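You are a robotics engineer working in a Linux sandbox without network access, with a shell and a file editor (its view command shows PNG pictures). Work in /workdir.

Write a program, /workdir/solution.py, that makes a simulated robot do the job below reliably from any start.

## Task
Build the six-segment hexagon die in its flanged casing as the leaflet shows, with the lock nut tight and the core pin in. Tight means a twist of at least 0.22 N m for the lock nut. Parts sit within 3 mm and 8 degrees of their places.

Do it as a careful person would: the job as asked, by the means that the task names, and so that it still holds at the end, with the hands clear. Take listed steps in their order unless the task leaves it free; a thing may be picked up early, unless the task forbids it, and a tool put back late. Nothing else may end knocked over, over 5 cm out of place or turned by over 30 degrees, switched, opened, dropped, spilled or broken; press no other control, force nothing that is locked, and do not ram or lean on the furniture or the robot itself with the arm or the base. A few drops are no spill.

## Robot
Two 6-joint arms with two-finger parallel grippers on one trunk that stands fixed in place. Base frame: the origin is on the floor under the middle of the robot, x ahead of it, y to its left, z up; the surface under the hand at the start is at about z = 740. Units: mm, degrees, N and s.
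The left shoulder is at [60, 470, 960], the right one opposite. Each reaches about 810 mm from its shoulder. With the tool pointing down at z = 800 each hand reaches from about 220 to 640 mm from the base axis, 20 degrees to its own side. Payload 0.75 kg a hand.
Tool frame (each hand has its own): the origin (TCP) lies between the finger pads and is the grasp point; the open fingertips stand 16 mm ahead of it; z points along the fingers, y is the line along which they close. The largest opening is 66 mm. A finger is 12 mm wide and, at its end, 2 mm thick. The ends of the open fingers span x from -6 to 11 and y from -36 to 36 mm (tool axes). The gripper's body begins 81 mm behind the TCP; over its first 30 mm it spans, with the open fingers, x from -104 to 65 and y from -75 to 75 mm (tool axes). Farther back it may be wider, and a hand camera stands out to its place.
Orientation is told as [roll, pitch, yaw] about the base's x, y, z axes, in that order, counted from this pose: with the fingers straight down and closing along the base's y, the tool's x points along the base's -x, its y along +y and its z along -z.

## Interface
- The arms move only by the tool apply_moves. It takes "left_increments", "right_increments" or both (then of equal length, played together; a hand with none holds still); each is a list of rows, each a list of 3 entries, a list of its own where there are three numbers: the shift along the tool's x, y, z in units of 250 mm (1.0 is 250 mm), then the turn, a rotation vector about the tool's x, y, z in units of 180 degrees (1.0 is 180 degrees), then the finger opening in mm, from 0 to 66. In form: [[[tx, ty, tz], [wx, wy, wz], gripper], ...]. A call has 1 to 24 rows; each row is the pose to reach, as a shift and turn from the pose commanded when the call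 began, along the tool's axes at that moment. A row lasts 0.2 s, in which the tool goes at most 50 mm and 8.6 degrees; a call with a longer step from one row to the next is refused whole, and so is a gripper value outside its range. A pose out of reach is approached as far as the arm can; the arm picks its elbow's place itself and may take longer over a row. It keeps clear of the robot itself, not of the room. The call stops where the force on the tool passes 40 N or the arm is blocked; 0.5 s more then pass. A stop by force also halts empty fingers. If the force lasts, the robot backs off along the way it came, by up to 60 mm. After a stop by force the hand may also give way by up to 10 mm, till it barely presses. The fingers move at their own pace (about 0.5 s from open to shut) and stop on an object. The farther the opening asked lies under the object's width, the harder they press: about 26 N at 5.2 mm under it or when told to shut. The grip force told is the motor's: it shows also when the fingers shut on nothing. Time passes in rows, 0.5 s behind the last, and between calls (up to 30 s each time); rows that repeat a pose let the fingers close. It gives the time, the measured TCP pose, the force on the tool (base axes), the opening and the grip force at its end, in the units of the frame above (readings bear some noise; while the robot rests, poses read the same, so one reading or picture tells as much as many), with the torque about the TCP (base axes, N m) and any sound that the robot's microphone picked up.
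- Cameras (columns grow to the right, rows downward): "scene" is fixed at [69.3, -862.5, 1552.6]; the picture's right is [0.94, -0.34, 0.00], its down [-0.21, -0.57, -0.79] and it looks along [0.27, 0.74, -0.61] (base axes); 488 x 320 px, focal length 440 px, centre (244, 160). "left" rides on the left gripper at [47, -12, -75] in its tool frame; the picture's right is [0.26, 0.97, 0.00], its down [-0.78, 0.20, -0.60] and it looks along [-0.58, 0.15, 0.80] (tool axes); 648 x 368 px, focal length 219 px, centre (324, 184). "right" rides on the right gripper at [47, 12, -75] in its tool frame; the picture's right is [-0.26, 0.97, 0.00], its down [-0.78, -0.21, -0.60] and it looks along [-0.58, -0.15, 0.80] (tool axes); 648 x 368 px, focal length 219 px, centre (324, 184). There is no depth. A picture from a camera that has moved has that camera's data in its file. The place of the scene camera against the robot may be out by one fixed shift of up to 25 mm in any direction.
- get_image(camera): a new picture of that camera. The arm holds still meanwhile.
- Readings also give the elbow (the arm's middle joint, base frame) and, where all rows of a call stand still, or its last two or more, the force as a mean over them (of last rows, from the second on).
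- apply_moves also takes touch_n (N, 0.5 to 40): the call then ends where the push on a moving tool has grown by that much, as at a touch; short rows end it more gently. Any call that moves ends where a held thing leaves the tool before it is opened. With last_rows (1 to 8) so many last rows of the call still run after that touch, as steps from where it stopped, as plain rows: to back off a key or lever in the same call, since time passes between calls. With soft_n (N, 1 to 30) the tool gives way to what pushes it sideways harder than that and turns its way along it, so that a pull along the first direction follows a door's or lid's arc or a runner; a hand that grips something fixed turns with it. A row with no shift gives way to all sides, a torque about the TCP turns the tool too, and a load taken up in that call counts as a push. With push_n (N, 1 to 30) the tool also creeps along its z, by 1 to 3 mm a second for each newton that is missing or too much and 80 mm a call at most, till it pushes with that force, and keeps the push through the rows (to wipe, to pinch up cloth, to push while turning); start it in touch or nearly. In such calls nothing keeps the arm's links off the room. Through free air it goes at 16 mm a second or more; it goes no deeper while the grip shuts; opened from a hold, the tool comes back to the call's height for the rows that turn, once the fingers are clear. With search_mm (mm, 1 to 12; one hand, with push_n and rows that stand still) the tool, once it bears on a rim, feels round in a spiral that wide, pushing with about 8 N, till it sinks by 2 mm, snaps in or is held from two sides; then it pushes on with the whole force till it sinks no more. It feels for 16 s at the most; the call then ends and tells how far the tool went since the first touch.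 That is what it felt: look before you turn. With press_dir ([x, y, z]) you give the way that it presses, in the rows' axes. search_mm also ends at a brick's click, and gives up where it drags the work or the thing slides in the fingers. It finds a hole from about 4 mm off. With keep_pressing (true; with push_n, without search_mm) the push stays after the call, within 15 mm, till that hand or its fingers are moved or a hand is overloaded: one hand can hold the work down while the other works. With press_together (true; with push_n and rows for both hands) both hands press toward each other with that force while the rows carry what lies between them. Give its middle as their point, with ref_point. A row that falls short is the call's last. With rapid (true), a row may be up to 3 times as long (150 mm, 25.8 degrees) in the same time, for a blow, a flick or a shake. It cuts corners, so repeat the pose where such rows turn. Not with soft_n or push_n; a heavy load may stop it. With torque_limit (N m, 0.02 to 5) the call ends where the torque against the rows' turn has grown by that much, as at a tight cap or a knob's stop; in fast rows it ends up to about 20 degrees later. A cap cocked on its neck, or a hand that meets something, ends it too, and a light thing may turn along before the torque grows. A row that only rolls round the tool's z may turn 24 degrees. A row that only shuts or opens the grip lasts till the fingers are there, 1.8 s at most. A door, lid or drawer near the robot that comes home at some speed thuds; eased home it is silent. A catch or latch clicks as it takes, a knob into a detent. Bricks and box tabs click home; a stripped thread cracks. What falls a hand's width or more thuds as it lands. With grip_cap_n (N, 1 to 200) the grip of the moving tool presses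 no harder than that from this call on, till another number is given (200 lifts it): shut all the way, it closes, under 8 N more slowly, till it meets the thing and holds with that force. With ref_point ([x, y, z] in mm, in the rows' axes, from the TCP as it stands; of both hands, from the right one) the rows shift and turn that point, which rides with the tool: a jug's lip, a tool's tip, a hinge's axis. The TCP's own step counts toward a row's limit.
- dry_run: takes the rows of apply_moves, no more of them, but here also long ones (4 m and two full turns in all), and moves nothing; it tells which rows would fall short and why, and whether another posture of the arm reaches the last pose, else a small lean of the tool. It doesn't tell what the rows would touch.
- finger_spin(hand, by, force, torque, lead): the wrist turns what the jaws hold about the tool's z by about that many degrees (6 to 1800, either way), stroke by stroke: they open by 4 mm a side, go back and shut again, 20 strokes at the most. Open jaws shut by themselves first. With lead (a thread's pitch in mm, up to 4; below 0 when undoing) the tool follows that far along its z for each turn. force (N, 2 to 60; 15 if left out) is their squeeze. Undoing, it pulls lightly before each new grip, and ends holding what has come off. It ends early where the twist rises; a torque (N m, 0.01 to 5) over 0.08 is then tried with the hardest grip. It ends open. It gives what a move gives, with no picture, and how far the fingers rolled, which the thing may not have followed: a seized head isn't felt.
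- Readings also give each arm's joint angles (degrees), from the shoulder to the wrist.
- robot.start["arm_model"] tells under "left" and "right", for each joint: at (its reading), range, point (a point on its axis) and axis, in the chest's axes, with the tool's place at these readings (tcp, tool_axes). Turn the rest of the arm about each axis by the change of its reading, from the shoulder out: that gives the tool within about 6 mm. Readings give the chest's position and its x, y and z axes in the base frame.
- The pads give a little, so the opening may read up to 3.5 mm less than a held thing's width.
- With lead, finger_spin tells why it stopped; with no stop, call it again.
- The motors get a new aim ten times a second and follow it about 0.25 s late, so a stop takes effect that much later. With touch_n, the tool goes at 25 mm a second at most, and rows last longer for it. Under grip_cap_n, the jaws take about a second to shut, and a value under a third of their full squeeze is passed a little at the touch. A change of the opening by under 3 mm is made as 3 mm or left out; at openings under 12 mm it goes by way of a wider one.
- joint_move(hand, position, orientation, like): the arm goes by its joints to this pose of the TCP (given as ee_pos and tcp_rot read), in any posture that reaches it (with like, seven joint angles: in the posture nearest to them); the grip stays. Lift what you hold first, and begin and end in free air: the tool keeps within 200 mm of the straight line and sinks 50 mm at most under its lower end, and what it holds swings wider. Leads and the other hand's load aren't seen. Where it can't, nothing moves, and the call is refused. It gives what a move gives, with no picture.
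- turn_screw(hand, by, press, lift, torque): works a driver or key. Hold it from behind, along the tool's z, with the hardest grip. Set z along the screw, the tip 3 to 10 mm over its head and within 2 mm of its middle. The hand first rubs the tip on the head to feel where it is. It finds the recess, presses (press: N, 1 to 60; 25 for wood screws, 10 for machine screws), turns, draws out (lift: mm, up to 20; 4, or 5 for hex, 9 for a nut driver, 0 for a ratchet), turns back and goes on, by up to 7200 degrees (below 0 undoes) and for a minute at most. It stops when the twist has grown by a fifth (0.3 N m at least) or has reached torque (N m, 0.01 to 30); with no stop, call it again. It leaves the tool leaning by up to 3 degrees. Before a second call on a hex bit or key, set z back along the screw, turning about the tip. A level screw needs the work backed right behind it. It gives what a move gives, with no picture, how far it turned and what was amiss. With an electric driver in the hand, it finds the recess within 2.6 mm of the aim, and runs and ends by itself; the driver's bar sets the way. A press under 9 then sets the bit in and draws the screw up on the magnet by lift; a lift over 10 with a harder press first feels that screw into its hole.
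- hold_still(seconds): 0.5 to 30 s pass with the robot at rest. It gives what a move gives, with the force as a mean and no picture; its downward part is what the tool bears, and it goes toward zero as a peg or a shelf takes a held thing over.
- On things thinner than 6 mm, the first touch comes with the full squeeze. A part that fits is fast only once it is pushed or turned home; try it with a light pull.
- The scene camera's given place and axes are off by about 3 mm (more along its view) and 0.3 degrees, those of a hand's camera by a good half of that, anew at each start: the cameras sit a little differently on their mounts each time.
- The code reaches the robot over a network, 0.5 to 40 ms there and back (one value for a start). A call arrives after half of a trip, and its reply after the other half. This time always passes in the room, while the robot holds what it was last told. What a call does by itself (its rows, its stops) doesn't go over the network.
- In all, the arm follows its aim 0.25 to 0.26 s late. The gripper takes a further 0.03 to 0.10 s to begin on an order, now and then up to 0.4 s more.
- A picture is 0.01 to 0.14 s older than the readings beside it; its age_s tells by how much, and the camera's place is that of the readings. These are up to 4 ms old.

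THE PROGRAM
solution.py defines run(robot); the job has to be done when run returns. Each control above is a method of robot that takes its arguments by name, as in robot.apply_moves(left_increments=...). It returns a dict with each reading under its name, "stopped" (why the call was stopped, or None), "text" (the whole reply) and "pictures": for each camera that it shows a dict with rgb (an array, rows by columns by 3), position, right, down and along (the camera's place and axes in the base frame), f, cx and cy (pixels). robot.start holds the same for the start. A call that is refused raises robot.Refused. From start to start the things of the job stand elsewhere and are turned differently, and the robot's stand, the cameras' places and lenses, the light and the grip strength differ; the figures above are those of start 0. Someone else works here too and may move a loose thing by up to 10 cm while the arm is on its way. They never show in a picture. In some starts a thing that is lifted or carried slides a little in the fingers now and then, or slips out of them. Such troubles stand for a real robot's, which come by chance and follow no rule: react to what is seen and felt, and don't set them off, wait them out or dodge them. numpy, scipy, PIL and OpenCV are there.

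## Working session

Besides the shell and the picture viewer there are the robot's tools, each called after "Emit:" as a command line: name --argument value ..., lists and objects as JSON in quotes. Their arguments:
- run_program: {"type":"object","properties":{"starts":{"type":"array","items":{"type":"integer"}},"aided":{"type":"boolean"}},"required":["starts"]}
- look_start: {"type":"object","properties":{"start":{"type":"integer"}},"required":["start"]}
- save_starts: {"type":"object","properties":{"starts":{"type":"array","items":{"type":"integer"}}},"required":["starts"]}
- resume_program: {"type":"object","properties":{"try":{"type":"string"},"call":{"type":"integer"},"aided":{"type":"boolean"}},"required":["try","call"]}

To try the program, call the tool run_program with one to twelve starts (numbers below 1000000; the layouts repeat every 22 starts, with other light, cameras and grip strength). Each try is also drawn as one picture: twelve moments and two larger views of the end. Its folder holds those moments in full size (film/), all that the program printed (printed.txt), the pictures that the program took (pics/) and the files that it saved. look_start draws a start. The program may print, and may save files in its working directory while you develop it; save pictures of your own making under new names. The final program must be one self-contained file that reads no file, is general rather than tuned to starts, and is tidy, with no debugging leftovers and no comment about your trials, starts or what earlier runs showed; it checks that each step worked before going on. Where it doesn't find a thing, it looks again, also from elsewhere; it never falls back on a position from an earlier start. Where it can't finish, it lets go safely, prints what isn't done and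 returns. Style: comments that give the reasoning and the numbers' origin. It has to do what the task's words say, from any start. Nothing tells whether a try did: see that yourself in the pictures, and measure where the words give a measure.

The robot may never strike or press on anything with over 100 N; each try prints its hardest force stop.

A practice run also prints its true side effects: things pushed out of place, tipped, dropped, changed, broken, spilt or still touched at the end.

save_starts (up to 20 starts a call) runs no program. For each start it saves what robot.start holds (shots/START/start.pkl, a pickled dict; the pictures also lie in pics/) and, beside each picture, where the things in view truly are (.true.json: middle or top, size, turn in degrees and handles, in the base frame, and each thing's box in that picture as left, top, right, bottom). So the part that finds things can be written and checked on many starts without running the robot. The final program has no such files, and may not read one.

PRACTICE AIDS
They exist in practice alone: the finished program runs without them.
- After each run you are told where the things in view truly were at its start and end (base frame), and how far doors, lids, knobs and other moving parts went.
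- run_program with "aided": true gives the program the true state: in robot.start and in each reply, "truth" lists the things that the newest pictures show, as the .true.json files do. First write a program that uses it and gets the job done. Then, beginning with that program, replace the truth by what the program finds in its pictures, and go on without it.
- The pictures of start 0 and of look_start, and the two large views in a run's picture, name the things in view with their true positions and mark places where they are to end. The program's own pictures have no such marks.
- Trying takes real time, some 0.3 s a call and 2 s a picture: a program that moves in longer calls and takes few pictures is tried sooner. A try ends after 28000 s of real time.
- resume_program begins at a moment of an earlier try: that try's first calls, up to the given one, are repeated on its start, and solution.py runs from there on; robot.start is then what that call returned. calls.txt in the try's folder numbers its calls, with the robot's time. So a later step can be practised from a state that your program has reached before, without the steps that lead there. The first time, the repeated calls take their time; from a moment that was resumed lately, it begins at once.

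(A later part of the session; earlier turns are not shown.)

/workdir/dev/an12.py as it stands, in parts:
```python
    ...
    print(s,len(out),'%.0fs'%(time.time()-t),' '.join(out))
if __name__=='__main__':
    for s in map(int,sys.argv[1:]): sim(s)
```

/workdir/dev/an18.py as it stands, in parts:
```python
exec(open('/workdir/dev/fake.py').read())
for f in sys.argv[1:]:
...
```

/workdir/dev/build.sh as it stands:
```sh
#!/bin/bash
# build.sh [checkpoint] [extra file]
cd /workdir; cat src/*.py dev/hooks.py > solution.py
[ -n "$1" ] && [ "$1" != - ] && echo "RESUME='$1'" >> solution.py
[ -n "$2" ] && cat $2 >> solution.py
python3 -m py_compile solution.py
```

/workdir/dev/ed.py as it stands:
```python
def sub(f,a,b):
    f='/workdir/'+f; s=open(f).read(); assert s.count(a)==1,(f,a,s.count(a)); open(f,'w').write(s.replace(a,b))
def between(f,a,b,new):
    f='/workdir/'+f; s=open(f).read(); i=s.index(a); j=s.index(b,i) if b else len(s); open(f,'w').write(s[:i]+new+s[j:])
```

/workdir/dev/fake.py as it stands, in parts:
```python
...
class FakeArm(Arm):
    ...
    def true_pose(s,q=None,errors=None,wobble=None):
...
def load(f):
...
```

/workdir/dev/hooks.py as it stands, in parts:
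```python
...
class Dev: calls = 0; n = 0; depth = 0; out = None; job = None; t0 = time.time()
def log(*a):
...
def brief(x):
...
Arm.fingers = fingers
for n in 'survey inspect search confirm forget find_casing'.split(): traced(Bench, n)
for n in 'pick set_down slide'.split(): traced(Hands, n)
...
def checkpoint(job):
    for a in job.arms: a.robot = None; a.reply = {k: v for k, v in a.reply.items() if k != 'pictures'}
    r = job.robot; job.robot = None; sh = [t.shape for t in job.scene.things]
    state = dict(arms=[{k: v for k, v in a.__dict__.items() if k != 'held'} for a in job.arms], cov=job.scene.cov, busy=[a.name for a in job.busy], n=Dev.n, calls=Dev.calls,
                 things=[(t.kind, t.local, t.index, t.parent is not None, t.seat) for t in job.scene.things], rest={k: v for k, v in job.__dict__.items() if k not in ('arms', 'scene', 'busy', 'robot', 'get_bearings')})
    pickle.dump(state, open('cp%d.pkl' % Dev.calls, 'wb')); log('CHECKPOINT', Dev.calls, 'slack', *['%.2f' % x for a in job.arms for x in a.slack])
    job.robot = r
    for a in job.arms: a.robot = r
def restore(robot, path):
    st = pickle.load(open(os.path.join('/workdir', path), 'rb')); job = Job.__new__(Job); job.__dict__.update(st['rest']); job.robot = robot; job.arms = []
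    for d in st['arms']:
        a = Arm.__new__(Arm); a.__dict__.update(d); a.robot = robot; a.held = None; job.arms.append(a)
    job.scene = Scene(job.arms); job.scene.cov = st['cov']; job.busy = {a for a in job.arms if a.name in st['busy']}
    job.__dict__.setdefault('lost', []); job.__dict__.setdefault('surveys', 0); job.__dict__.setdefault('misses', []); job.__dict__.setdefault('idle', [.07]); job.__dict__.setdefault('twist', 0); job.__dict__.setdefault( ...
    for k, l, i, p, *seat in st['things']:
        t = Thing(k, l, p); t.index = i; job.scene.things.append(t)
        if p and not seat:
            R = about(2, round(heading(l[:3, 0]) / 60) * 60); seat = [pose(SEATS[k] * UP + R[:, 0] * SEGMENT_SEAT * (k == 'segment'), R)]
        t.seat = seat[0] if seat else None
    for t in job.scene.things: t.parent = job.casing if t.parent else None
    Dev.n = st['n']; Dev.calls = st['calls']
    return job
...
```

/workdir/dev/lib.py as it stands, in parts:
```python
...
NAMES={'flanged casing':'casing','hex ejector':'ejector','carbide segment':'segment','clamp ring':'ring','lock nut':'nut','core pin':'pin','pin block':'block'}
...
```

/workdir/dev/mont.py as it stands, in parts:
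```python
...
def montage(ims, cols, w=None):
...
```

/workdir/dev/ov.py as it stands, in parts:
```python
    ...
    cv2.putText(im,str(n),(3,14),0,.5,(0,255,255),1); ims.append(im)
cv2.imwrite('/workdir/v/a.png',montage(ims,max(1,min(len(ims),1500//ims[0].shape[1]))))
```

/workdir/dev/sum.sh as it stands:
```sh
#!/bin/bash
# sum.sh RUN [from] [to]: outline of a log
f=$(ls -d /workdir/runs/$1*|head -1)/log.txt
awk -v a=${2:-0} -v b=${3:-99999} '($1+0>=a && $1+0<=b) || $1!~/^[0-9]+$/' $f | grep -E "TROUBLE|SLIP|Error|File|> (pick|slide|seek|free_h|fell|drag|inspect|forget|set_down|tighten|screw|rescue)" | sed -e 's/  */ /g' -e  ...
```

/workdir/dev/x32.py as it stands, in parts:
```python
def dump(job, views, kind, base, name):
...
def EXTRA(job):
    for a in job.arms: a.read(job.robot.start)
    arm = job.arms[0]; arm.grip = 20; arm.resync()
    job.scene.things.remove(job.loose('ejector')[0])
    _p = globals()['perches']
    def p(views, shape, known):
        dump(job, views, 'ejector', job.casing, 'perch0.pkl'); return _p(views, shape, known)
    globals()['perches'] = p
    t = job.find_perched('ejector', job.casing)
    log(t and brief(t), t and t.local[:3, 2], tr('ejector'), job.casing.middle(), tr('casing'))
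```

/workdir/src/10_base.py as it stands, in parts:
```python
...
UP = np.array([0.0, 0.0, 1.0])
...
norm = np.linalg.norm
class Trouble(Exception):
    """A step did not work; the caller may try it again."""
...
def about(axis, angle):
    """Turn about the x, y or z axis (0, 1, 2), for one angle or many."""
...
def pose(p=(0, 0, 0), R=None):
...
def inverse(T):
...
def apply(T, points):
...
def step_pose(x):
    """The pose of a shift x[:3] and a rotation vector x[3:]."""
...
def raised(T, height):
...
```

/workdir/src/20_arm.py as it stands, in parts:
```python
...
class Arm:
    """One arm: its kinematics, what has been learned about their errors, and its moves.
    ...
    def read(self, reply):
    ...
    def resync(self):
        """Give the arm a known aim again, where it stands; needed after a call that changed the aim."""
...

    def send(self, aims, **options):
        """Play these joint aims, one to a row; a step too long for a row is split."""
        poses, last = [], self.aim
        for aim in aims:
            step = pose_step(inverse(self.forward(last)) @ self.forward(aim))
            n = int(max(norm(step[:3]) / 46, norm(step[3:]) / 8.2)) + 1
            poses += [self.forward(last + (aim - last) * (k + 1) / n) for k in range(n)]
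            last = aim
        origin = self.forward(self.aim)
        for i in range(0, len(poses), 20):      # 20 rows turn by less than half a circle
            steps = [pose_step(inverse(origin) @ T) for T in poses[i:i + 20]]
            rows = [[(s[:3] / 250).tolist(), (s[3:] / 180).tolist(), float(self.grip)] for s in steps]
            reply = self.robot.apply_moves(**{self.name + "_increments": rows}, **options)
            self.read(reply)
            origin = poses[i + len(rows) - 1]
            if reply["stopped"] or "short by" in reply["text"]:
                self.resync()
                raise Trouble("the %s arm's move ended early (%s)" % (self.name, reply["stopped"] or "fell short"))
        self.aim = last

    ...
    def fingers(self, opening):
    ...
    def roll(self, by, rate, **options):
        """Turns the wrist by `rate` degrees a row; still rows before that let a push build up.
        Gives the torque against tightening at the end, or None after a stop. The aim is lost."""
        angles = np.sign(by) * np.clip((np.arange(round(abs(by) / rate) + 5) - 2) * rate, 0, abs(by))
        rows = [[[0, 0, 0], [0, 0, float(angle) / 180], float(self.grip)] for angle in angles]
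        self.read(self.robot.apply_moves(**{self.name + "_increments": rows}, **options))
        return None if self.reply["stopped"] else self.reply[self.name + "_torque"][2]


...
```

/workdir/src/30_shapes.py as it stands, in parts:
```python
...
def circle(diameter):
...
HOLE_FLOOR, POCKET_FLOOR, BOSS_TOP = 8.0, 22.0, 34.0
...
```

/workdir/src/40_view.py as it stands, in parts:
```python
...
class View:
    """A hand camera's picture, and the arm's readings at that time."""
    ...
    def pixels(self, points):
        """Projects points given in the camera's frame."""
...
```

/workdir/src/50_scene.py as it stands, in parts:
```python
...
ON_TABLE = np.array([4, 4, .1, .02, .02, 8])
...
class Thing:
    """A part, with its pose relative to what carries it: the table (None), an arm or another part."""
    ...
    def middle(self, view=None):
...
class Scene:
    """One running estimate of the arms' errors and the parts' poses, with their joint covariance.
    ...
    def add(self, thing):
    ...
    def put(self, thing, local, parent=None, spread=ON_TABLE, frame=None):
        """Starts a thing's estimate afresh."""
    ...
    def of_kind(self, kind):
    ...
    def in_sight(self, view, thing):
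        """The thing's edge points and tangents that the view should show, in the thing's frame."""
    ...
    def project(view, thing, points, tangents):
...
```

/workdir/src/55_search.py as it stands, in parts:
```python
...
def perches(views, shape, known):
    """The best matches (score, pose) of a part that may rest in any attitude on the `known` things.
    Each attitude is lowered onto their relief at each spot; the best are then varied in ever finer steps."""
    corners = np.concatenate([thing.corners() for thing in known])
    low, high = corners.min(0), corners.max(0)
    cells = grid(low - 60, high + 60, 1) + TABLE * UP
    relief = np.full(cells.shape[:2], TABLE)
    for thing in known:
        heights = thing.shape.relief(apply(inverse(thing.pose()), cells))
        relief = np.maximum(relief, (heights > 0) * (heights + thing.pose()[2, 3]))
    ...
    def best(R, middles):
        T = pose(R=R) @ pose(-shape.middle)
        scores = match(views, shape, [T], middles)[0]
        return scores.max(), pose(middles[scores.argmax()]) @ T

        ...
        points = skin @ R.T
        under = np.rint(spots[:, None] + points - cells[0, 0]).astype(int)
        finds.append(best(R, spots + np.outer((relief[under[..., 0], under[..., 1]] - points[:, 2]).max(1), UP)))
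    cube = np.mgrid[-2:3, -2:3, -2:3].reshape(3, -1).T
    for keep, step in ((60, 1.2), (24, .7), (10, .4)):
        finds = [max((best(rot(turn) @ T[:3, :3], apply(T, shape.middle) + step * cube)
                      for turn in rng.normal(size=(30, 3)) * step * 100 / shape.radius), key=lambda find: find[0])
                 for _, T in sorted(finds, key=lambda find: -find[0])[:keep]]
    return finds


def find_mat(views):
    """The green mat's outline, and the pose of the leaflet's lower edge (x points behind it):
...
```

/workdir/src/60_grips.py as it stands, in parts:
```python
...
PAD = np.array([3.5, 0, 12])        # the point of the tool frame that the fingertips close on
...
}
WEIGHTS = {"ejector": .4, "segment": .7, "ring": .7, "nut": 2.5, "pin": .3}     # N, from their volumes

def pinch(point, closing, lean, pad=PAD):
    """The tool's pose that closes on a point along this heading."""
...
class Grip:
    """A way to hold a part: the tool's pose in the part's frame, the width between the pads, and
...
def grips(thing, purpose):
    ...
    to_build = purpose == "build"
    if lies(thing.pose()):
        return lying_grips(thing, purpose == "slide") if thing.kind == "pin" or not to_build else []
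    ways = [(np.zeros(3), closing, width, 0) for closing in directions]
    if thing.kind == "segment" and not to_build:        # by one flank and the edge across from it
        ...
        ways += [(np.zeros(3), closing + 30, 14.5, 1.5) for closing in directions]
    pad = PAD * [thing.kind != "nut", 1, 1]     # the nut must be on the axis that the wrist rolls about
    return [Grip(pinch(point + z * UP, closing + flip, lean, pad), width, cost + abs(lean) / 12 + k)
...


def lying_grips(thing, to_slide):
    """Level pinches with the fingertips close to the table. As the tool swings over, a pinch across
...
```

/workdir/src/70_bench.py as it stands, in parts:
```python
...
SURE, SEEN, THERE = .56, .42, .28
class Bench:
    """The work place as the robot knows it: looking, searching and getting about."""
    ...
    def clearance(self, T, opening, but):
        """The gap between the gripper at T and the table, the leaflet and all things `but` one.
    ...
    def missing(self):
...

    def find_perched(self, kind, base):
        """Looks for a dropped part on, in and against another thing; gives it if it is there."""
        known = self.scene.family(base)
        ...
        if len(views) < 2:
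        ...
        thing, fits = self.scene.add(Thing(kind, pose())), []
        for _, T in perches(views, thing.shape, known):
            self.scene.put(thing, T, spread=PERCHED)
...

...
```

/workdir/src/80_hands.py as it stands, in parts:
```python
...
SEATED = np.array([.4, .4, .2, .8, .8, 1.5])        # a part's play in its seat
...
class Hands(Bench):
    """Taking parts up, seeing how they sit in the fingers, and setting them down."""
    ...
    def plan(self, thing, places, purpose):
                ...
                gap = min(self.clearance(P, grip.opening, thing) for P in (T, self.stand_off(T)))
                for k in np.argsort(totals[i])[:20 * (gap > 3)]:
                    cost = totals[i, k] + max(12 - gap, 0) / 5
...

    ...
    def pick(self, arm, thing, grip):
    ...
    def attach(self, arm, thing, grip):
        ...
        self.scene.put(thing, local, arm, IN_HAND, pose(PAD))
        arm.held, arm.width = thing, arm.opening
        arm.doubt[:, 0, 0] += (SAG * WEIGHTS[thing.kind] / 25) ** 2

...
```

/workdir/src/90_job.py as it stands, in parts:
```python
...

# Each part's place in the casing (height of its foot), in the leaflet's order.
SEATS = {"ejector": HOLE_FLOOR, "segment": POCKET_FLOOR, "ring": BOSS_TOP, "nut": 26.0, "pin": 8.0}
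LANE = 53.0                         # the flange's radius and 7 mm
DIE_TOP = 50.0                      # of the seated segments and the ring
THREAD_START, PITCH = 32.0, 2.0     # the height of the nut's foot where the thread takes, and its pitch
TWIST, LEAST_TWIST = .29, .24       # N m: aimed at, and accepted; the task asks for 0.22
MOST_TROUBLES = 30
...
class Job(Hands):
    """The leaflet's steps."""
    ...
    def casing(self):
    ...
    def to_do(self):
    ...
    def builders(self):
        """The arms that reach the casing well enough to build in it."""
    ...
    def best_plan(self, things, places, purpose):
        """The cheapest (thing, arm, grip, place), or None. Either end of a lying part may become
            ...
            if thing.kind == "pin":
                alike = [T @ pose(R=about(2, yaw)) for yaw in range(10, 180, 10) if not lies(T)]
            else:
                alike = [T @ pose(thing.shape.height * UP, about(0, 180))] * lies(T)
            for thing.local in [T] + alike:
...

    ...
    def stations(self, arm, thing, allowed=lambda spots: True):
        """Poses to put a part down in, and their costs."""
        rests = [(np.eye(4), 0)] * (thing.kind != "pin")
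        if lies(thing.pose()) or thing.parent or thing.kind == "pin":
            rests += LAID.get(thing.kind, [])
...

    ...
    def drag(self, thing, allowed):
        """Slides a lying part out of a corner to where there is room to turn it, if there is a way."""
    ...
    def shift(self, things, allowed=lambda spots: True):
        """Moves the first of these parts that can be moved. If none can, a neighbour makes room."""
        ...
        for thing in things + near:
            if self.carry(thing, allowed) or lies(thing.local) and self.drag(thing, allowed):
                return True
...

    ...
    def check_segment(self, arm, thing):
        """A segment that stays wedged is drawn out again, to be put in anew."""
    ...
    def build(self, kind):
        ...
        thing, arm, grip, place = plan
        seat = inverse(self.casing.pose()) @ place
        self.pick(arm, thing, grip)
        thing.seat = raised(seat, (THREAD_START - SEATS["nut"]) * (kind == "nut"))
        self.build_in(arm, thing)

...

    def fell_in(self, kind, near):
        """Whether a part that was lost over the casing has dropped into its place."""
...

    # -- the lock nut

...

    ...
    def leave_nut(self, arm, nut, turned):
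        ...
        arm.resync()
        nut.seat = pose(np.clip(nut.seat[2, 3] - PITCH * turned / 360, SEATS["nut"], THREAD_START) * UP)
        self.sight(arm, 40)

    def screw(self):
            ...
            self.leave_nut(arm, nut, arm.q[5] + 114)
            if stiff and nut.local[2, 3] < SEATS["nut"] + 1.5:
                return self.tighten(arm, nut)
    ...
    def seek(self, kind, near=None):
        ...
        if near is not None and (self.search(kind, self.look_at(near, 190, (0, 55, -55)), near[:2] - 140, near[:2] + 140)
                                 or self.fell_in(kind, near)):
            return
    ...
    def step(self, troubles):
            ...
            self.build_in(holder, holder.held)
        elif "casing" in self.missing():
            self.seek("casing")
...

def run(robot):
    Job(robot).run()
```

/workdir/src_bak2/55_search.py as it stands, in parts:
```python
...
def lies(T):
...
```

Emit:
resume_program --try "022_start24" --call 135 --aided true

```text
start 24: the program ran to its end; ended at 259 s after 2 calls; force stops 0; side effects: hex ejector is still touched; picture: runs/028_start24/film.png
truly, at the start (base frame, mm): flanged casing middle [509.0, 43.0, 757.0], turned -76.0 degrees; hex ejector middle [467.0, -167.0, 759.0], turned -66.0 degrees; carbide segment middle [353.0, 124.0, 754.0], turned 9.0 degrees; carbide segment middle [454.0, 192.0, 754.0], turned 100.0 degrees; carbide segment middle [429.0, 82.0, 754.0], turned -157.0 degrees; carbide segment middle [642.0, 87.0, 754.0], turned 148.0 degrees; carbide segment middle [530.0, 163.0, 754.0], turned 133.0 degrees; carbide segment middle [434.0, -11.0, 754.0], turned 137.0 degrees; clamp ring middle [603.0, -162.0, 748.0], turned 72.0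 degrees; core pin middle [611.0, -87.0, 779.0], turned -91.0 degrees; lock nut middle [470.0, -108.0, 755.0], turned -1.0 degrees
truly, at the end (base frame, mm): flanged casing middle [473.0, 123.0, 757.0], turned -76.0 degrees; hex ejector middle [475.0, 123.0, 790.0], turned -16.0 degrees; carbide segment middle [353.0, 124.0, 754.0], turned 9.0 degrees; carbide segment middle [454.0, 192.0, 754.0], turned 100.0 degrees; carbide segment middle [429.0, 82.0, 754.0], turned -157.0 degrees; carbide segment middle [642.0, 87.0, 754.0], turned 148.0 degrees; carbide segment middle [530.0, 163.0, 754.0], turned 133.0 degrees; carbide segment middle [434.0, -11.0, 754.0], turned 137.0 degrees; clamp ring middle [603.0, -162.0, 748.0], turned 72.0 degrees; core pin middle [611.0, -87.0, 779.0], turned -91.0 degrees; lock nut middle [470.0, -108.0, 755.0], turned -1.0 degrees; pin block middle [611.0, -66.0, 753.0], turned -91.0 degrees; leaflet middle [783.0, 28.0, 873.0], turned -89.0 degrees; blue piercing punch middle [560.0, 471.0, 779.0], turned -90.0 degrees; yellow hexagon punch middle [560.0, 515.0, 778.0], turned -90.0 degrees; punch stand middle [560.0, 515.0, 752.0], turned -90.0 degrees
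EXC Refused('row 1 steps farther than a row can; nothing moved')
calls 99 real 2 cpu 1 {'joint': (1, 1)}
```

```bash
cd /workdir && tail -8 runs/028_start24/log.txt | cut -c1-200; ls runs/028_start24
```

```text
                           ~^^^^^^
           ~~~~~~~~~~~~^^
Refused: row 1 steps farther than a row can; nothing moved

calls.txt
film
film.png
log.txt
printed.txt
solution.py
```

```bash
cd /workdir && grep -E 'File|^    [a-z]' runs/028_start24/log.txt | cut -c1-170 | head -30; cat runs/028_start24/calls.txt | tail -3
```

```text
  File "solution.py", line 2292, in run
  File "solution.py", line 2309, in EXTRA
    t = job.find_perched('ejector', job.casing)
  File "solution.py", line 1397, in find_perched
    views = self.look_at(base.middle(), 70, (0, 60, -60, 120))
  File "solution.py", line 1367, in look_at
    views.append(self.look_from(arm, T))
  File "solution.py", line 1258, in look_from
    self.travel(arm, T)
  File "solution.py", line 1219, in travel
    self.park(other)
  File "solution.py", line 1236, in park
    arm.move(pose([260, arm.side * 430, 1000], tool_axes(0)))
  File "solution.py", line 2228, in move
    d = norm(self.miss(T)[:3]); _move(self, T, speed, free)
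  File "solution.py", line 307, in move
    self.follow(self.line(self.q, goal, speed), free)
  File "solution.py", line 269, in follow
    self.send(aims + [aims[-1], last - self.sag(last)])
  File "solution.py", line 249, in send
    reply = self.robot.apply_moves(**{self.name + "_increments": rows}, **options)
  File "solution.py", line 2163, in g
    t = time.time(); rep = f(**kw); Dev.wait[k] = Dev.wait.get(k, 0) + time.time() - t; Dev.cnt[k] = Dev.cnt.get(k, 0) + 1
134 256.8 s get_image
135 258.7 s apply_moves
136 259.4 s joint_move
```

```bash
cd /workdir && python3 - <<'E'
exec(open('/workdir/dev/ed.py').read())
sub('src/20_arm.py','''            reply = self.robot.apply_moves(**{self.name + "_increments": rows}, **options)
            self.read(reply)
            origin''','''            reply = self.play(rows)
            origin''')
sub('src/20_arm.py','''    def send(self, aims, **options):''','''    def play(self, rows, **options):
        try:
            self.read(self.robot.apply_moves(**{self.name + "_increments": rows}, **options))
        except self.robot.Refused as refusal:
            self.resync()
            raise Trouble("the %s arm's move was refused (%s)" % (self.name, refusal))
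        return self.reply

    def send(self, aims):''')
sub('src/20_arm.py','''        self.read(self.robot.apply_moves(**{self.name + "_increments": rows}, **options))
        return None if self.reply["stopped"] else self.reply[self.name + "_torque"][2]''','''        reply = self.play(rows, **options)
        return None if reply["stopped"] else reply[self.name + "_torque"][2]''')
sub('dev/x32.py',"arm.grip = 20; arm.resync()","arm.grip = 20; arm.resync(); job.busy = {arm}; arm.fingers(20); job.robot.hold_still(seconds=1)")
E
dev/build.sh runs/022_start24/cp97.pkl dev/x32.py
```

```text
(no output)
```

Emit:
resume_program --try "022_start24" --call 135 --aided true

```text
start 24: the program ran to its end; ended at 289 s after 18 calls; force stops 0; side effects: none; picture: runs/029_start24/film.png
truly, at the start (base frame, mm): flanged casing middle [509.0, 43.0, 757.0], turned -76.0 degrees; hex ejector middle [467.0, -167.0, 759.0], turned -66.0 degrees; carbide segment middle [353.0, 124.0, 754.0], turned 9.0 degrees; carbide segment middle [454.0, 192.0, 754.0], turned 100.0 degrees; carbide segment middle [429.0, 82.0, 754.0], turned -157.0 degrees; carbide segment middle [642.0, 87.0, 754.0], turned 148.0 degrees; carbide segment middle [530.0, 163.0, 754.0], turned 133.0 degrees; carbide segment middle [434.0, -11.0, 754.0], turned 137.0 degrees; clamp ring middle [603.0, -162.0, 748.0], turned 72.0 degrees; core pin middle [611.0, -87.0, 779.0], turned -91.0 degrees; lock nut middle [470.0, -108.0, 755.0], turned -1.0 degrees
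truly, at the end (base frame, mm): flanged casing middle [473.0, 123.0, 757.0], turned -76.0 degrees; hex ejector middle [466.0, 131.0, 773.0], turned -3.0 degrees; carbide segment middle [353.0, 124.0, 754.0], turned 9.0 degrees; carbide segment middle [454.0, 192.0, 754.0], turned 100.0 degrees; carbide segment middle [429.0, 82.0, 754.0], turned -157.0 degrees; carbide segment middle [642.0, 87.0, 754.0], turned 148.0 degrees; carbide segment middle [530.0, 163.0, 754.0], turned 133.0 degrees; carbide segment middle [434.0, -11.0, 754.0], turned 137.0 degrees; clamp ring middle [603.0, -162.0, 748.0], turned 72.0 degrees; core pin middle [611.0, -87.0, 779.0], turned -91.0 degrees; lock nut middle [470.0, -108.0, 755.0], turned -1.0 degrees; pin block middle [611.0, -66.0, 753.0], turned -91.0 degrees; leaflet middle [783.0, 28.0, 873.0], turned -89.0 degrees; blue piercing punch middle [560.0, 471.0, 779.0], turned -90.0 degrees; yellow hexagon punch middle [560.0, 515.0, 778.0], turned -90.0 degrees; punch stand middle [560.0, 515.0, 752.0], turned -90.0 degrees
calls 115 real 46 cpu 16 {'joint': (1, 1), 'apply': (12, 23), 'hold_': (1, 1), 'get_i': (4, 3)}
```

```bash
cd /workdir && tail -14 runs/029_start24/log.txt | cut -c1-200; ls runs/029_start24
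```

```text
  99  261s  fingers 20 -> 19.5 0.2
 103  269s  fingers 66 -> 65.4 0.1
 115  289s  None None [(466, 131, 773, -3, 49)] [478.7 125.1 757.1] [(473, 123, 757, -76, 0)]
calls.txt
film
film.png
log.txt
perch0.pkl
pics
printed.txt
solution.py
```

```bash
cd /workdir && cat > dev/perch.py <<'E'
# offline: perch.py show|test files...
exec(open('/workdir/dev/fake.py').read())
def loadp(f):
    d=pickle.load(open(f,'rb')); views=[]; arms=[]
    for v in d['views']:
        a=FakeArm(v); arms.append(a); views.append(View(a,dict(rgb=v['rgb'],f=v['f'],cx=v['c'][0]+.5,cy=v['c'][1]+.5)))
    sc=Scene(arms); sc.cov*=1e-4; base=None
    for k,T,p,b in d['things']:
        if abs(T[:3,3]).max()<1: continue
        t=sc.add(Thing(k,T)); t.p=p; sc.put(t,T,None,ON_TABLE*.1)
        if b: base=t
    cas=sc.of_kind('casing')[0]
    for t in sc.things:
        if t.p: sc.put(t,inverse(cas.local)@t.local,cas,SEATED); t.seat=t.local
    job=Job.__new__(Job); job.scene=sc; job.look_at=lambda *a:views; job.arms=arms; job.lost=[]
    tr=d['truth']; tr=tr['things'] if isinstance(tr,dict) else tr
    b=[u for u in tr if NAMES.get(u['name'])==base.kind]; b=min(b,key=lambda u:norm(u['centre']-base.middle())) if b else None
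    off=base.middle()-b['centre'] if b else 0
    known=[t.middle() for t in sc.things if t.kind==d['kind']]
    c=[(np.array(u['centre'])+off,u['tilt']) for u in tr if NAMES.get(u['name'])==d['kind'] and all(norm(np.array(u['centre'])+off-k)>5 for k in known)]
    c=min(c,key=lambda c:norm(c[0]-base.middle())) if c else (np.zeros(3),0)
    return job,views,base,d['kind'],c
def pic(job,views,base,thing,z=2.5,h=64):
    ims=[]
    for v in views:
        c=v.pixels(apply(inverse(v.T),base.middle()+10*UP)); x,y=(np.clip(c,h,v.size-h)-h).astype(int)
        im=cv2.resize((255*(v.rgb[y:y+2*h,x:x+2*h,::-1]/255.)**.8).astype(np.uint8),None,fx=z,fy=z,interpolation=cv2.INTER_CUBIC)
        if thing is not None:
            for u in (job.scene.project(v,thing,*job.scene.in_sight(v,thing))[0]-[x,y]+.5)*z-.5: cv2.circle(im,(int(round(u[0])),int(round(u[1]))),0,(0,0,255),-1)
        ims.append(im)
    return ims+[0*ims[0]]*(4-len(ims))
if __name__=='__main__':
    ims=[]; SEEN=0
    for f in sys.argv[1:]:
        job,views,base,kind,c=loadp(f); t0=time.time(); _s=job.scene.support; S=[]
        job.scene.support=lambda v,t:(S.append((_s(v,t),norm(t.middle()-c[0]))),S[-1][0])[1]
        t=job.find_perched(kind,base)
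        print(f[5:],kind,'on',base.kind,len(views),'true',(c[0]-base.middle()).round().astype(int),c[1],'err %.1f tilt %d'%(norm(t.middle()-c[0]),np.degrees(np.arccos(t.local[2,2]))),' '.join('%.2f/%.0f'%s for s in sorted(S)[::-1][:6]),'%.0fs'%(time.time()-t0),flush=True)
        ims+=pic(job,views,base,t)
    cv2.imwrite('/workdir/v/a.png',montage(ims,4))
E
OMP_NUM_THREADS=1 python3 dev/perch.py runs/029_start24/perch0.pkl
```

```text
029_start24/perch0.pkl ejector on casing 4 true [-7  8 16] 49 err 86.1 tilt 50 0.05/86 0.04/89 0.04/90 0.03/87 0.03/87 0.03/87 16s
```

View /workdir/v/a.png

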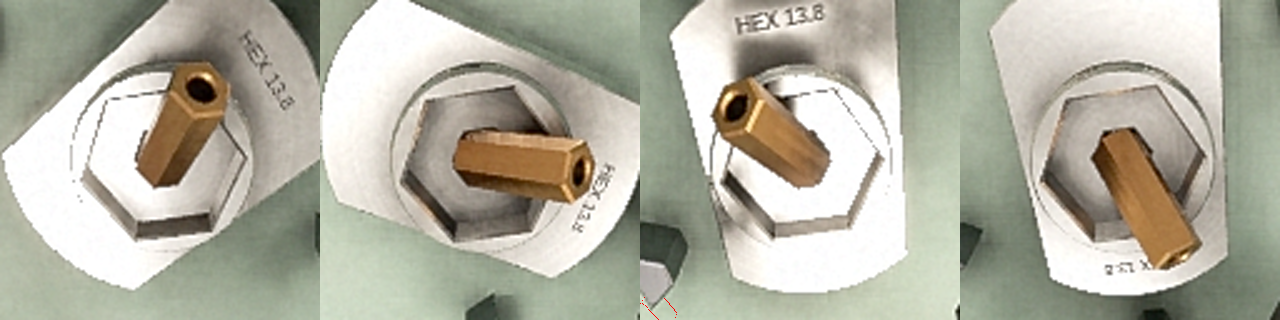

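```bash
cd /workdir && sed -i 's/scores = match(views, shape, \[T\], middles)\[0\]/scores = match(views, shape, [T], middles, -np.inf)[0]/' src/55_search.py && OMP_NUM_THREADS=1 python3 dev/perch.py runs/029_start24/perch0.pkl
```

```text
029_start24/perch0.pkl ejector on casing 4 true [-7  8 16] 49 err 0.6 tilt 131 0.82/1 0.82/1 0.82/1 0.82/1 0.82/1 0.82/1 79s
```

```bash
cd /workdir && python3 - <<'E'
exec(open('/workdir/dev/ed.py').read())
sub('src/60_grips.py','''    if lies(thing.pose()):
        return lying_grips(thing, purpose == "slide") if thing.kind == "pin" or not to_build else []
''','''    if lies(thing.pose()) and not thing.perched:
        return lying_grips(thing, purpose == "slide") if thing.kind == "pin" or not to_build else []
''')
sub('src/60_grips.py','''    pad = PAD * [thing.kind''','''    if thing.perched:                   # from any side, with the very tips and little room
        return [Grip(pinch(point + z * UP, closing + flip, lean, PAD + [0, 0, 2.5]), width, cost, 9)
                for point, closing, width, cost in ways for flip in (0, 180) for lean in range(0, 360, 10)
                for z in PERCHED_HOLDS[thing.kind]]
    pad = PAD * [thing.kind''')
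sub('src/60_grips.py','''WEIGHTS =''','''PERCHED_HOLDS = {"ejector": [5, 19, 33], "segment": [4, 14, 24], "ring": [5, 11], "nut": [10, 20], "pin": [60]}
WEIGHTS =''')
sub('src/80_hands.py','''[:20 * (gap > 3)]''','''[:20 * (gap > (1 if thing.perched else 3))]''')
sub('src/80_hands.py','''        arm.held, arm.width = thing, arm.opening
''','''        arm.held, arm.width, thing.perched = thing, arm.opening, False
''')
sub('src/90_job.py','''                alike = [T @ pose(R=about(2, yaw)) for yaw in range(10, 180, 10) if not lies(T)]
            else:
                alike = [T @ pose(thing.shape.height * UP, about(0, 180))] * lies(T)''','''                alike = [T @ pose(R=about(2, yaw)) for yaw in range(10, 180, 10) if thing.perched or not lies(T)]
            else:
                alike = [T @ pose(thing.shape.height * UP, about(0, 180))] * bool(T[2, 2] < .95 and thing.kind != "nut")''')
sub('src/90_job.py','''if lies(thing.pose()) or thing.parent or thing.kind == "pin":''','''if lies(thing.pose()) or thing.perched or thing.parent or thing.kind == "pin":''')
sub('src/90_job.py','''or lies(thing.local) and self.drag(thing, allowed):''','''or lies(thing.local) and not thing.perched and self.drag(thing, allowed):''')
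sub('src/70_bench.py','''    def find_perched(self, kind, base):
        """Looks for a dropped part on, in and against another thing; gives it if it is there."""''','''    def find_perched(self, kind, base, likely):
        """Looks for a dropped part on, in and against another thing, and at some `likely` poses.
        Gives it if it is there."""''')
sub('src/70_bench.py','''        for _, T in perches(views, thing.shape, known):''','''        for T in perches(views, thing.shape, known) + likely:''')
sub('src/55_search.py','''    return finds


def find_mat''','''    return [T for _, T in finds]


def find_mat''')
sub('src/55_search.py','''"""The best matches (score, pose) of a part that may rest in any attitude''','''"""The best matching poses of a part that may rest in any attitude''')
between('src/90_job.py','''    def fell_in(''','''    # -- the lock nut''','''    def fell_on(self, kind, near):
        """Whether a lost part turns up on one of the larger things near by. It may have dropped into its seat."""
        bases = [t for t in self.scene.things if t.parent is None and t.kind in ("casing", "block", "nut", "ring")]
        for base in sorted(bases, key=lambda t: norm(t.middle() - near))[:2]:
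            seats = self.seats(kind, anywhere=True) if base.kind == "casing" and kind == self.to_do()[0] else []
            poses = [base.pose() @ seat for seat in seats[:1 if kind in ("nut", "pin") else 6]]
            thing = norm(base.middle() - near) < base.shape.radius + 50 and self.find_perched(kind, base, poses)
            for seat, T in zip(seats, poses) if thing else []:
                if norm(apply(T, thing.shape.middle) - thing.middle()) < 2.5 and abs(thing.local[2, 2]) > .99:
                    thing.seat, thing.perched = seat, False
                    self.scene.put(thing, seat, base, SEATED)
                    if kind == "segment":
                        self.check_segment(self.builders()[0], thing)
                    break
            if thing:
                return True
        return False

''')
sub('src/90_job.py','or self.fell_in(kind, near)):','or kind != "casing" and self.fell_on(kind, near)):')
sub('src/90_job.py','''        elif "casing" in self.missing():''','''        elif any(thing.perched for thing in self.scene.things):
            self.shift([thing for thing in self.scene.things if thing.perched])
        elif "casing" in self.missing():''')
# the nut is let go at the thread's start
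sub('src/90_job.py','''# Each part's place in the casing (height of its foot), in the leaflet's order.
SEATS = {"ejector": HOLE_FLOOR, "segment": POCKET_FLOOR, "ring": BOSS_TOP, "nut": 26.0, "pin": 8.0}''','''THREAD_START, NUT_HOME, PITCH = 32.0, 26.0, 2.0     # the nut's foot where the thread takes and when tight
# Where each part is put in the casing (height of its foot), in the leaflet's order.
SEATS = {"ejector": HOLE_FLOOR, "segment": POCKET_FLOOR, "ring": BOSS_TOP, "nut": THREAD_START, "pin": HOLE_FLOOR}''')
sub('src/90_job.py','''THREAD_START, PITCH = 32.0, 2.0     # the height of the nut's foot where the thread takes, and its pitch
''','')
sub('src/90_job.py','''        seat = inverse(self.casing.pose()) @ place
        self.pick(arm, thing, grip)
        thing.seat = raised(seat, (THREAD_START - SEATS["nut"]) * (kind == "nut"))
''','''        seat = inverse(self.casing.pose()) @ place
        self.pick(arm, thing, grip)
        thing.seat = seat
''')
sub('src/90_job.py','''PITCH * turned / 360, SEATS["nut"], THREAD_START)''','''PITCH * turned / 360, NUT_HOME, THREAD_START)''')
sub('src/90_job.py','''nut.local[2, 3] < SEATS["nut"] + 1.5''','''nut.local[2, 3] < NUT_HOME + 1.5''')
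sub('dev/hooks.py',' fell_in ',' fell_on ')
sub('dev/hooks.py','forget find_casing','forget find_casing find_perched')
sub('dev/sum.sh','|fell|','|fell|find_perched|')
sub('dev/sum.sh','TROUBLE|SLIP|','TROUBLE|SLIP|DROP|PERCH|')
sub('dev/perch.py','job.find_perched(kind,base)','job.find_perched(kind,base,d_likely[0])')
sub('dev/perch.py',"    return job,views","    d_likely[0]=d.get('likely',[])\n    return job,views")
sub('dev/perch.py',"def loadp","d_likely=[0]\ndef loadp")
sub('dev/hooks.py','''def run(robot):''','''_perched = Bench.find_perched
def find_perched(self, kind, base, likely):
    _p = globals()['perches']; S = []; _s = self.scene.support
    def p(views, shape, known):
        pickle.dump(dict(kind=kind, truth=Dev.truth, likely=likely, things=[(t.kind, t.pose(), isinstance(t.parent, Thing), t is base) for t in self.scene.things if not isinstance(t.parent, Arm)],
            views=[dict(rgb=v.rgb, f=v.f, c=v.centre, T=v.T, tool=v.tool, opening=v.opening, mount=v.arm.mount) for v in views]), open('perch%d.pkl' % Dev.calls, 'wb'))
        S.append(views); return _p(views, shape, known)
    globals()['perches'] = p; Dev.quiet = True
    try: t = _perched(self, kind, base, likely)
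    finally: globals()['perches'] = _p; Dev.quiet = False
    log('PERCH', kind, 'on', base.kind, t and '%.2f %s tilt %d' % (_s(S[0], t), t.middle() - base.middle(), np.degrees(np.arccos(t.local[2, 2]))), Dev.truth and [u for u in tr(kind) if u[2] > 757 or u[4]], Dev.truth and tr(base.kind))
    return t
Bench.find_perched = find_perched
def run(robot):''')
sub('dev/hooks.py',"t.seat = seat[0] if seat else None","t.seat = seat[0] if seat else None; t.perched = bool(seat[1:] and seat[1])")
sub('dev/hooks.py',"t.parent is not None, t.seat)","t.parent is not None, t.seat, t.perched)")
E
cat > dev/drops.py <<'E'
class Inj: plan = None; left = 4; P_EARLY = .16; P_OVER = .14; W = {'segment': .7, 'ejector': 1.3, 'ring': 1.3, 'nut': 1, 'pin': 2}
_attach = Hands.attach
def attach(self, arm, thing, grip):
    _attach(self, arm, thing, grip)
    u = Inj.rng.random() / Inj.W[thing.kind]; Inj.plan = None
    if Inj.left > 0 and u < Inj.P_EARLY: Inj.plan = ('t', Dev.clock + Inj.rng.uniform(1, 5.5))
    elif Inj.left > 0 and u < Inj.P_EARLY + Inj.P_OVER: Inj.plan = ('c', Inj.rng.uniform(5, 45))
Hands.attach = attach
_play = Arm.play
def play(self, rows, **o):
    k = None
    if Inj.plan and self.held and not o and rows[0][2] < 5:
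        if Inj.plan[0] == 't': k = max(int((Inj.plan[1] - Dev.clock) / .2), 0)
        else:
            T = self.true_pose(); c = Dev.job.casing.middle()
            d = [norm((apply(T @ step_pose(np.r_[np.array(r[0]) * 250, np.array(r[1]) * 180]) @ self.held.local, self.held.shape.middle) - c)[:2]) for r in rows]
            k = next((i for i, x in enumerate(d) if x < Inj.plan[1]), 99)
    if k is None or k >= len(rows): return _play(self, rows, **o)
    Inj.plan = None; Inj.left -= 1; w = min(self.width + 8, 66)
    rows = rows[:k] + [[r[0], r[1], w] for r in (rows[k:] + [rows[-1]] * 2)[:2]]
    _play(self, rows); _play(self, [[[0, 0, 0], [0, 0, 0], 0.]] * 4)
    log('DROP', brief(self.held), 'casing', Dev.job.casing.middle(), 'open %.1f' % self.opening)
    self.reply = dict(self.reply, stopped='dropped'); return self.reply
Arm.play = play
def EXTRA(job):
    Inj.rng = np.random.default_rng(int(job.robot.start['pictures']['left']['rgb'].sum()) + Dev.calls)
    job.run()
E
grep -n 'SEATS\[' src/90_job.py; dev/build.sh - dev/drops.py; bash dev/all12.sh | cut -c1-60 | awk '{printf "%s:%s ", $1,$2} /TROUBLE|Error/{print}'
cat > dev/an22.py <<'E'
# offline: plan for a perched part from a dump
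exec(open('/workdir/dev/perch.py').read().split("if __name__")[0]); _h=open('/workdir/dev/hooks.py').read()
f=sys.argv[1]; job0,views,base,kind,c=loadp(f); cache=f+'.pose'
import os
if not os.path.exists(cache): pickle.dump(job0.find_perched(kind,base,d_likely[0]).local,open(cache,'wb'))
exec(_h); Dev.out=open('/dev/null','w')
class R: pass
job=restore(R,sys.argv[2]); job.scene.things=[t for t in job.scene.things if t.kind!=kind or t.parent is not None]
t=job.scene.add(Thing(kind,pickle.load(open(cache,'rb')))); t.perched=True; t0=time.time()
plan=job.best_plan([t], {arm: job.stations(arm, t) for arm in job.arms}, "carry")
_,arm,grip,place=plan; T=t.pose()@grip.tool; print(arm.name,brief(grip),T[:3,2],T[:3,1],job.clearance(T,grip.opening,t),brief(place),place[:3,2],time.time()-t0)
E
OMP_NUM_THREADS=1 python3 dev/an22.py runs/029_start24/perch0.pkl runs/022_start24/cp97.pkl
```

```text
58:            return [pose(SEATS[kind] * UP, about(2, yaw)) for yaw in range(0, 360, SHAPES[kind].period or 20)]
59:        seats = [pose(SEATS[kind] * UP, about(2, yaw)) @ pose([SEGMENT_SEAT, 0, 0]) for yaw in range(0, 360, 60)]
0:13 1:12 2:12 3:12 4:13 5:14 6:15 7:15 8:13 9:13 10:14 11:12 12:15 13:12 14:12 15:12 16:13 17:15 18:13 19:14 20:12 21:16 left grip(lean 50 w 13) [-0.0  0.0 -1.0] [ 0.7  0.7 -0.0] 5.184618712977837 [ 528.0  244.0  740.0] y-120 [ 0.0  0.0  1.0] 1.33172607421875
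```

```bash
cd /workdir && ls && wc -l src/*.py solution.py && cat dev/drops.py && cat dev/build.sh && cat dev/sum.sh
```

```text
__pycache__
dev
pics
runs
shots
solution.py
src
src_bak1
src_bak2
start0
v
   112 src/10_base.py
   232 src/20_arm.py
   124 src/30_shapes.py
   170 src/40_view.py
   272 src/50_scene.py
   169 src/55_search.py
    96 src/60_grips.py
   264 src/70_bench.py
   209 src/80_hands.py
   511 src/90_job.py
  2349 solution.py
  4508 total
class Inj: plan = None; left = 4; P_EARLY = .16; P_OVER = .14; W = {'segment': .7, 'ejector': 1.3, 'ring': 1.3, 'nut': 1, 'pin': 2}
_attach = Hands.attach
def attach(self, arm, thing, grip):
    _attach(self, arm, thing, grip)
    u = Inj.rng.random() / Inj.W[thing.kind]; Inj.plan = None
    if Inj.left > 0 and u < Inj.P_EARLY: Inj.plan = ('t', Dev.clock + Inj.rng.uniform(1, 5.5))
    elif Inj.left > 0 and u < Inj.P_EARLY + Inj.P_OVER: Inj.plan = ('c', Inj.rng.uniform(5, 45))
Hands.attach = attach
_play = Arm.play
def play(self, rows, **o):
    k = None
    if Inj.plan and self.held and not o and rows[0][2] < 5:
        if Inj.plan[0] == 't': k = max(int((Inj.plan[1] - Dev.clock) / .2), 0)
        else:
            T = self.true_pose(); c = Dev.job.casing.middle()
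            d = [norm((apply(T @ step_pose(np.r_[np.array(r[0]) * 250, np.array(r[1]) * 180]) @ self.held.local, self.held.shape.middle) - c)[:2]) for r in rows]
            k = next((i for i, x in enumerate(d) if x < Inj.plan[1]), 99)
    if k is None or k >= len(rows): return _play(self, rows, **o)
    Inj.plan = None; Inj.left -= 1; w = min(self.width + 8, 66)
    rows = rows[:k] + [[r[0], r[1], w] for r in (rows[k:] + [rows[-1]] * 2)[:2]]
    _play(self, rows); _play(self, [[[0, 0, 0], [0, 0, 0], 0.]] * 4)
    log('DROP', brief(self.held), 'casing', Dev.job.casing.middle(), 'open %.1f' % self.opening)
    self.reply = dict(self.reply, stopped='dropped'); return self.reply
Arm.play = play
def EXTRA(job):
    Inj.rng = np.random.default_rng(int(job.robot.start['pictures']['left']['rgb'].sum()) + Dev.calls)
    job.run()
#!/bin/bash
# build.sh [checkpoint] [extra file]
cd /workdir; cat src/*.py dev/hooks.py > solution.py
[ -n "$1" ] && [ "$1" != - ] && echo "RESUME='$1'" >> solution.py
[ -n "$2" ] && cat $2 >> solution.py
python3 -m py_compile solution.py
#!/bin/bash
# sum.sh RUN [from] [to]: outline of a log
f=$(ls -d /workdir/runs/$1*|head -1)/log.txt
awk -v a=${2:-0} -v b=${3:-99999} '($1+0>=a && $1+0<=b) || $1!~/^[0-9]+$/' $f | grep -E "TROUBLE|SLIP|DROP|PERCH|Error|File|> (pick|slide|seek|free_h|fell|find_perched|drag|inspect|forget|set_down|tighten|screw|rescue)" | sed -e 's/  */ /g' -e 's/\[ /[/g' -e 's/^ \([0-9]*\) [0-9]*s/\1/' -e 's/\.[0-9]\([] ]\)/\1/g' -e 's/grip(lean/(/' | cut -c1-${W:-100} | uniq
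```

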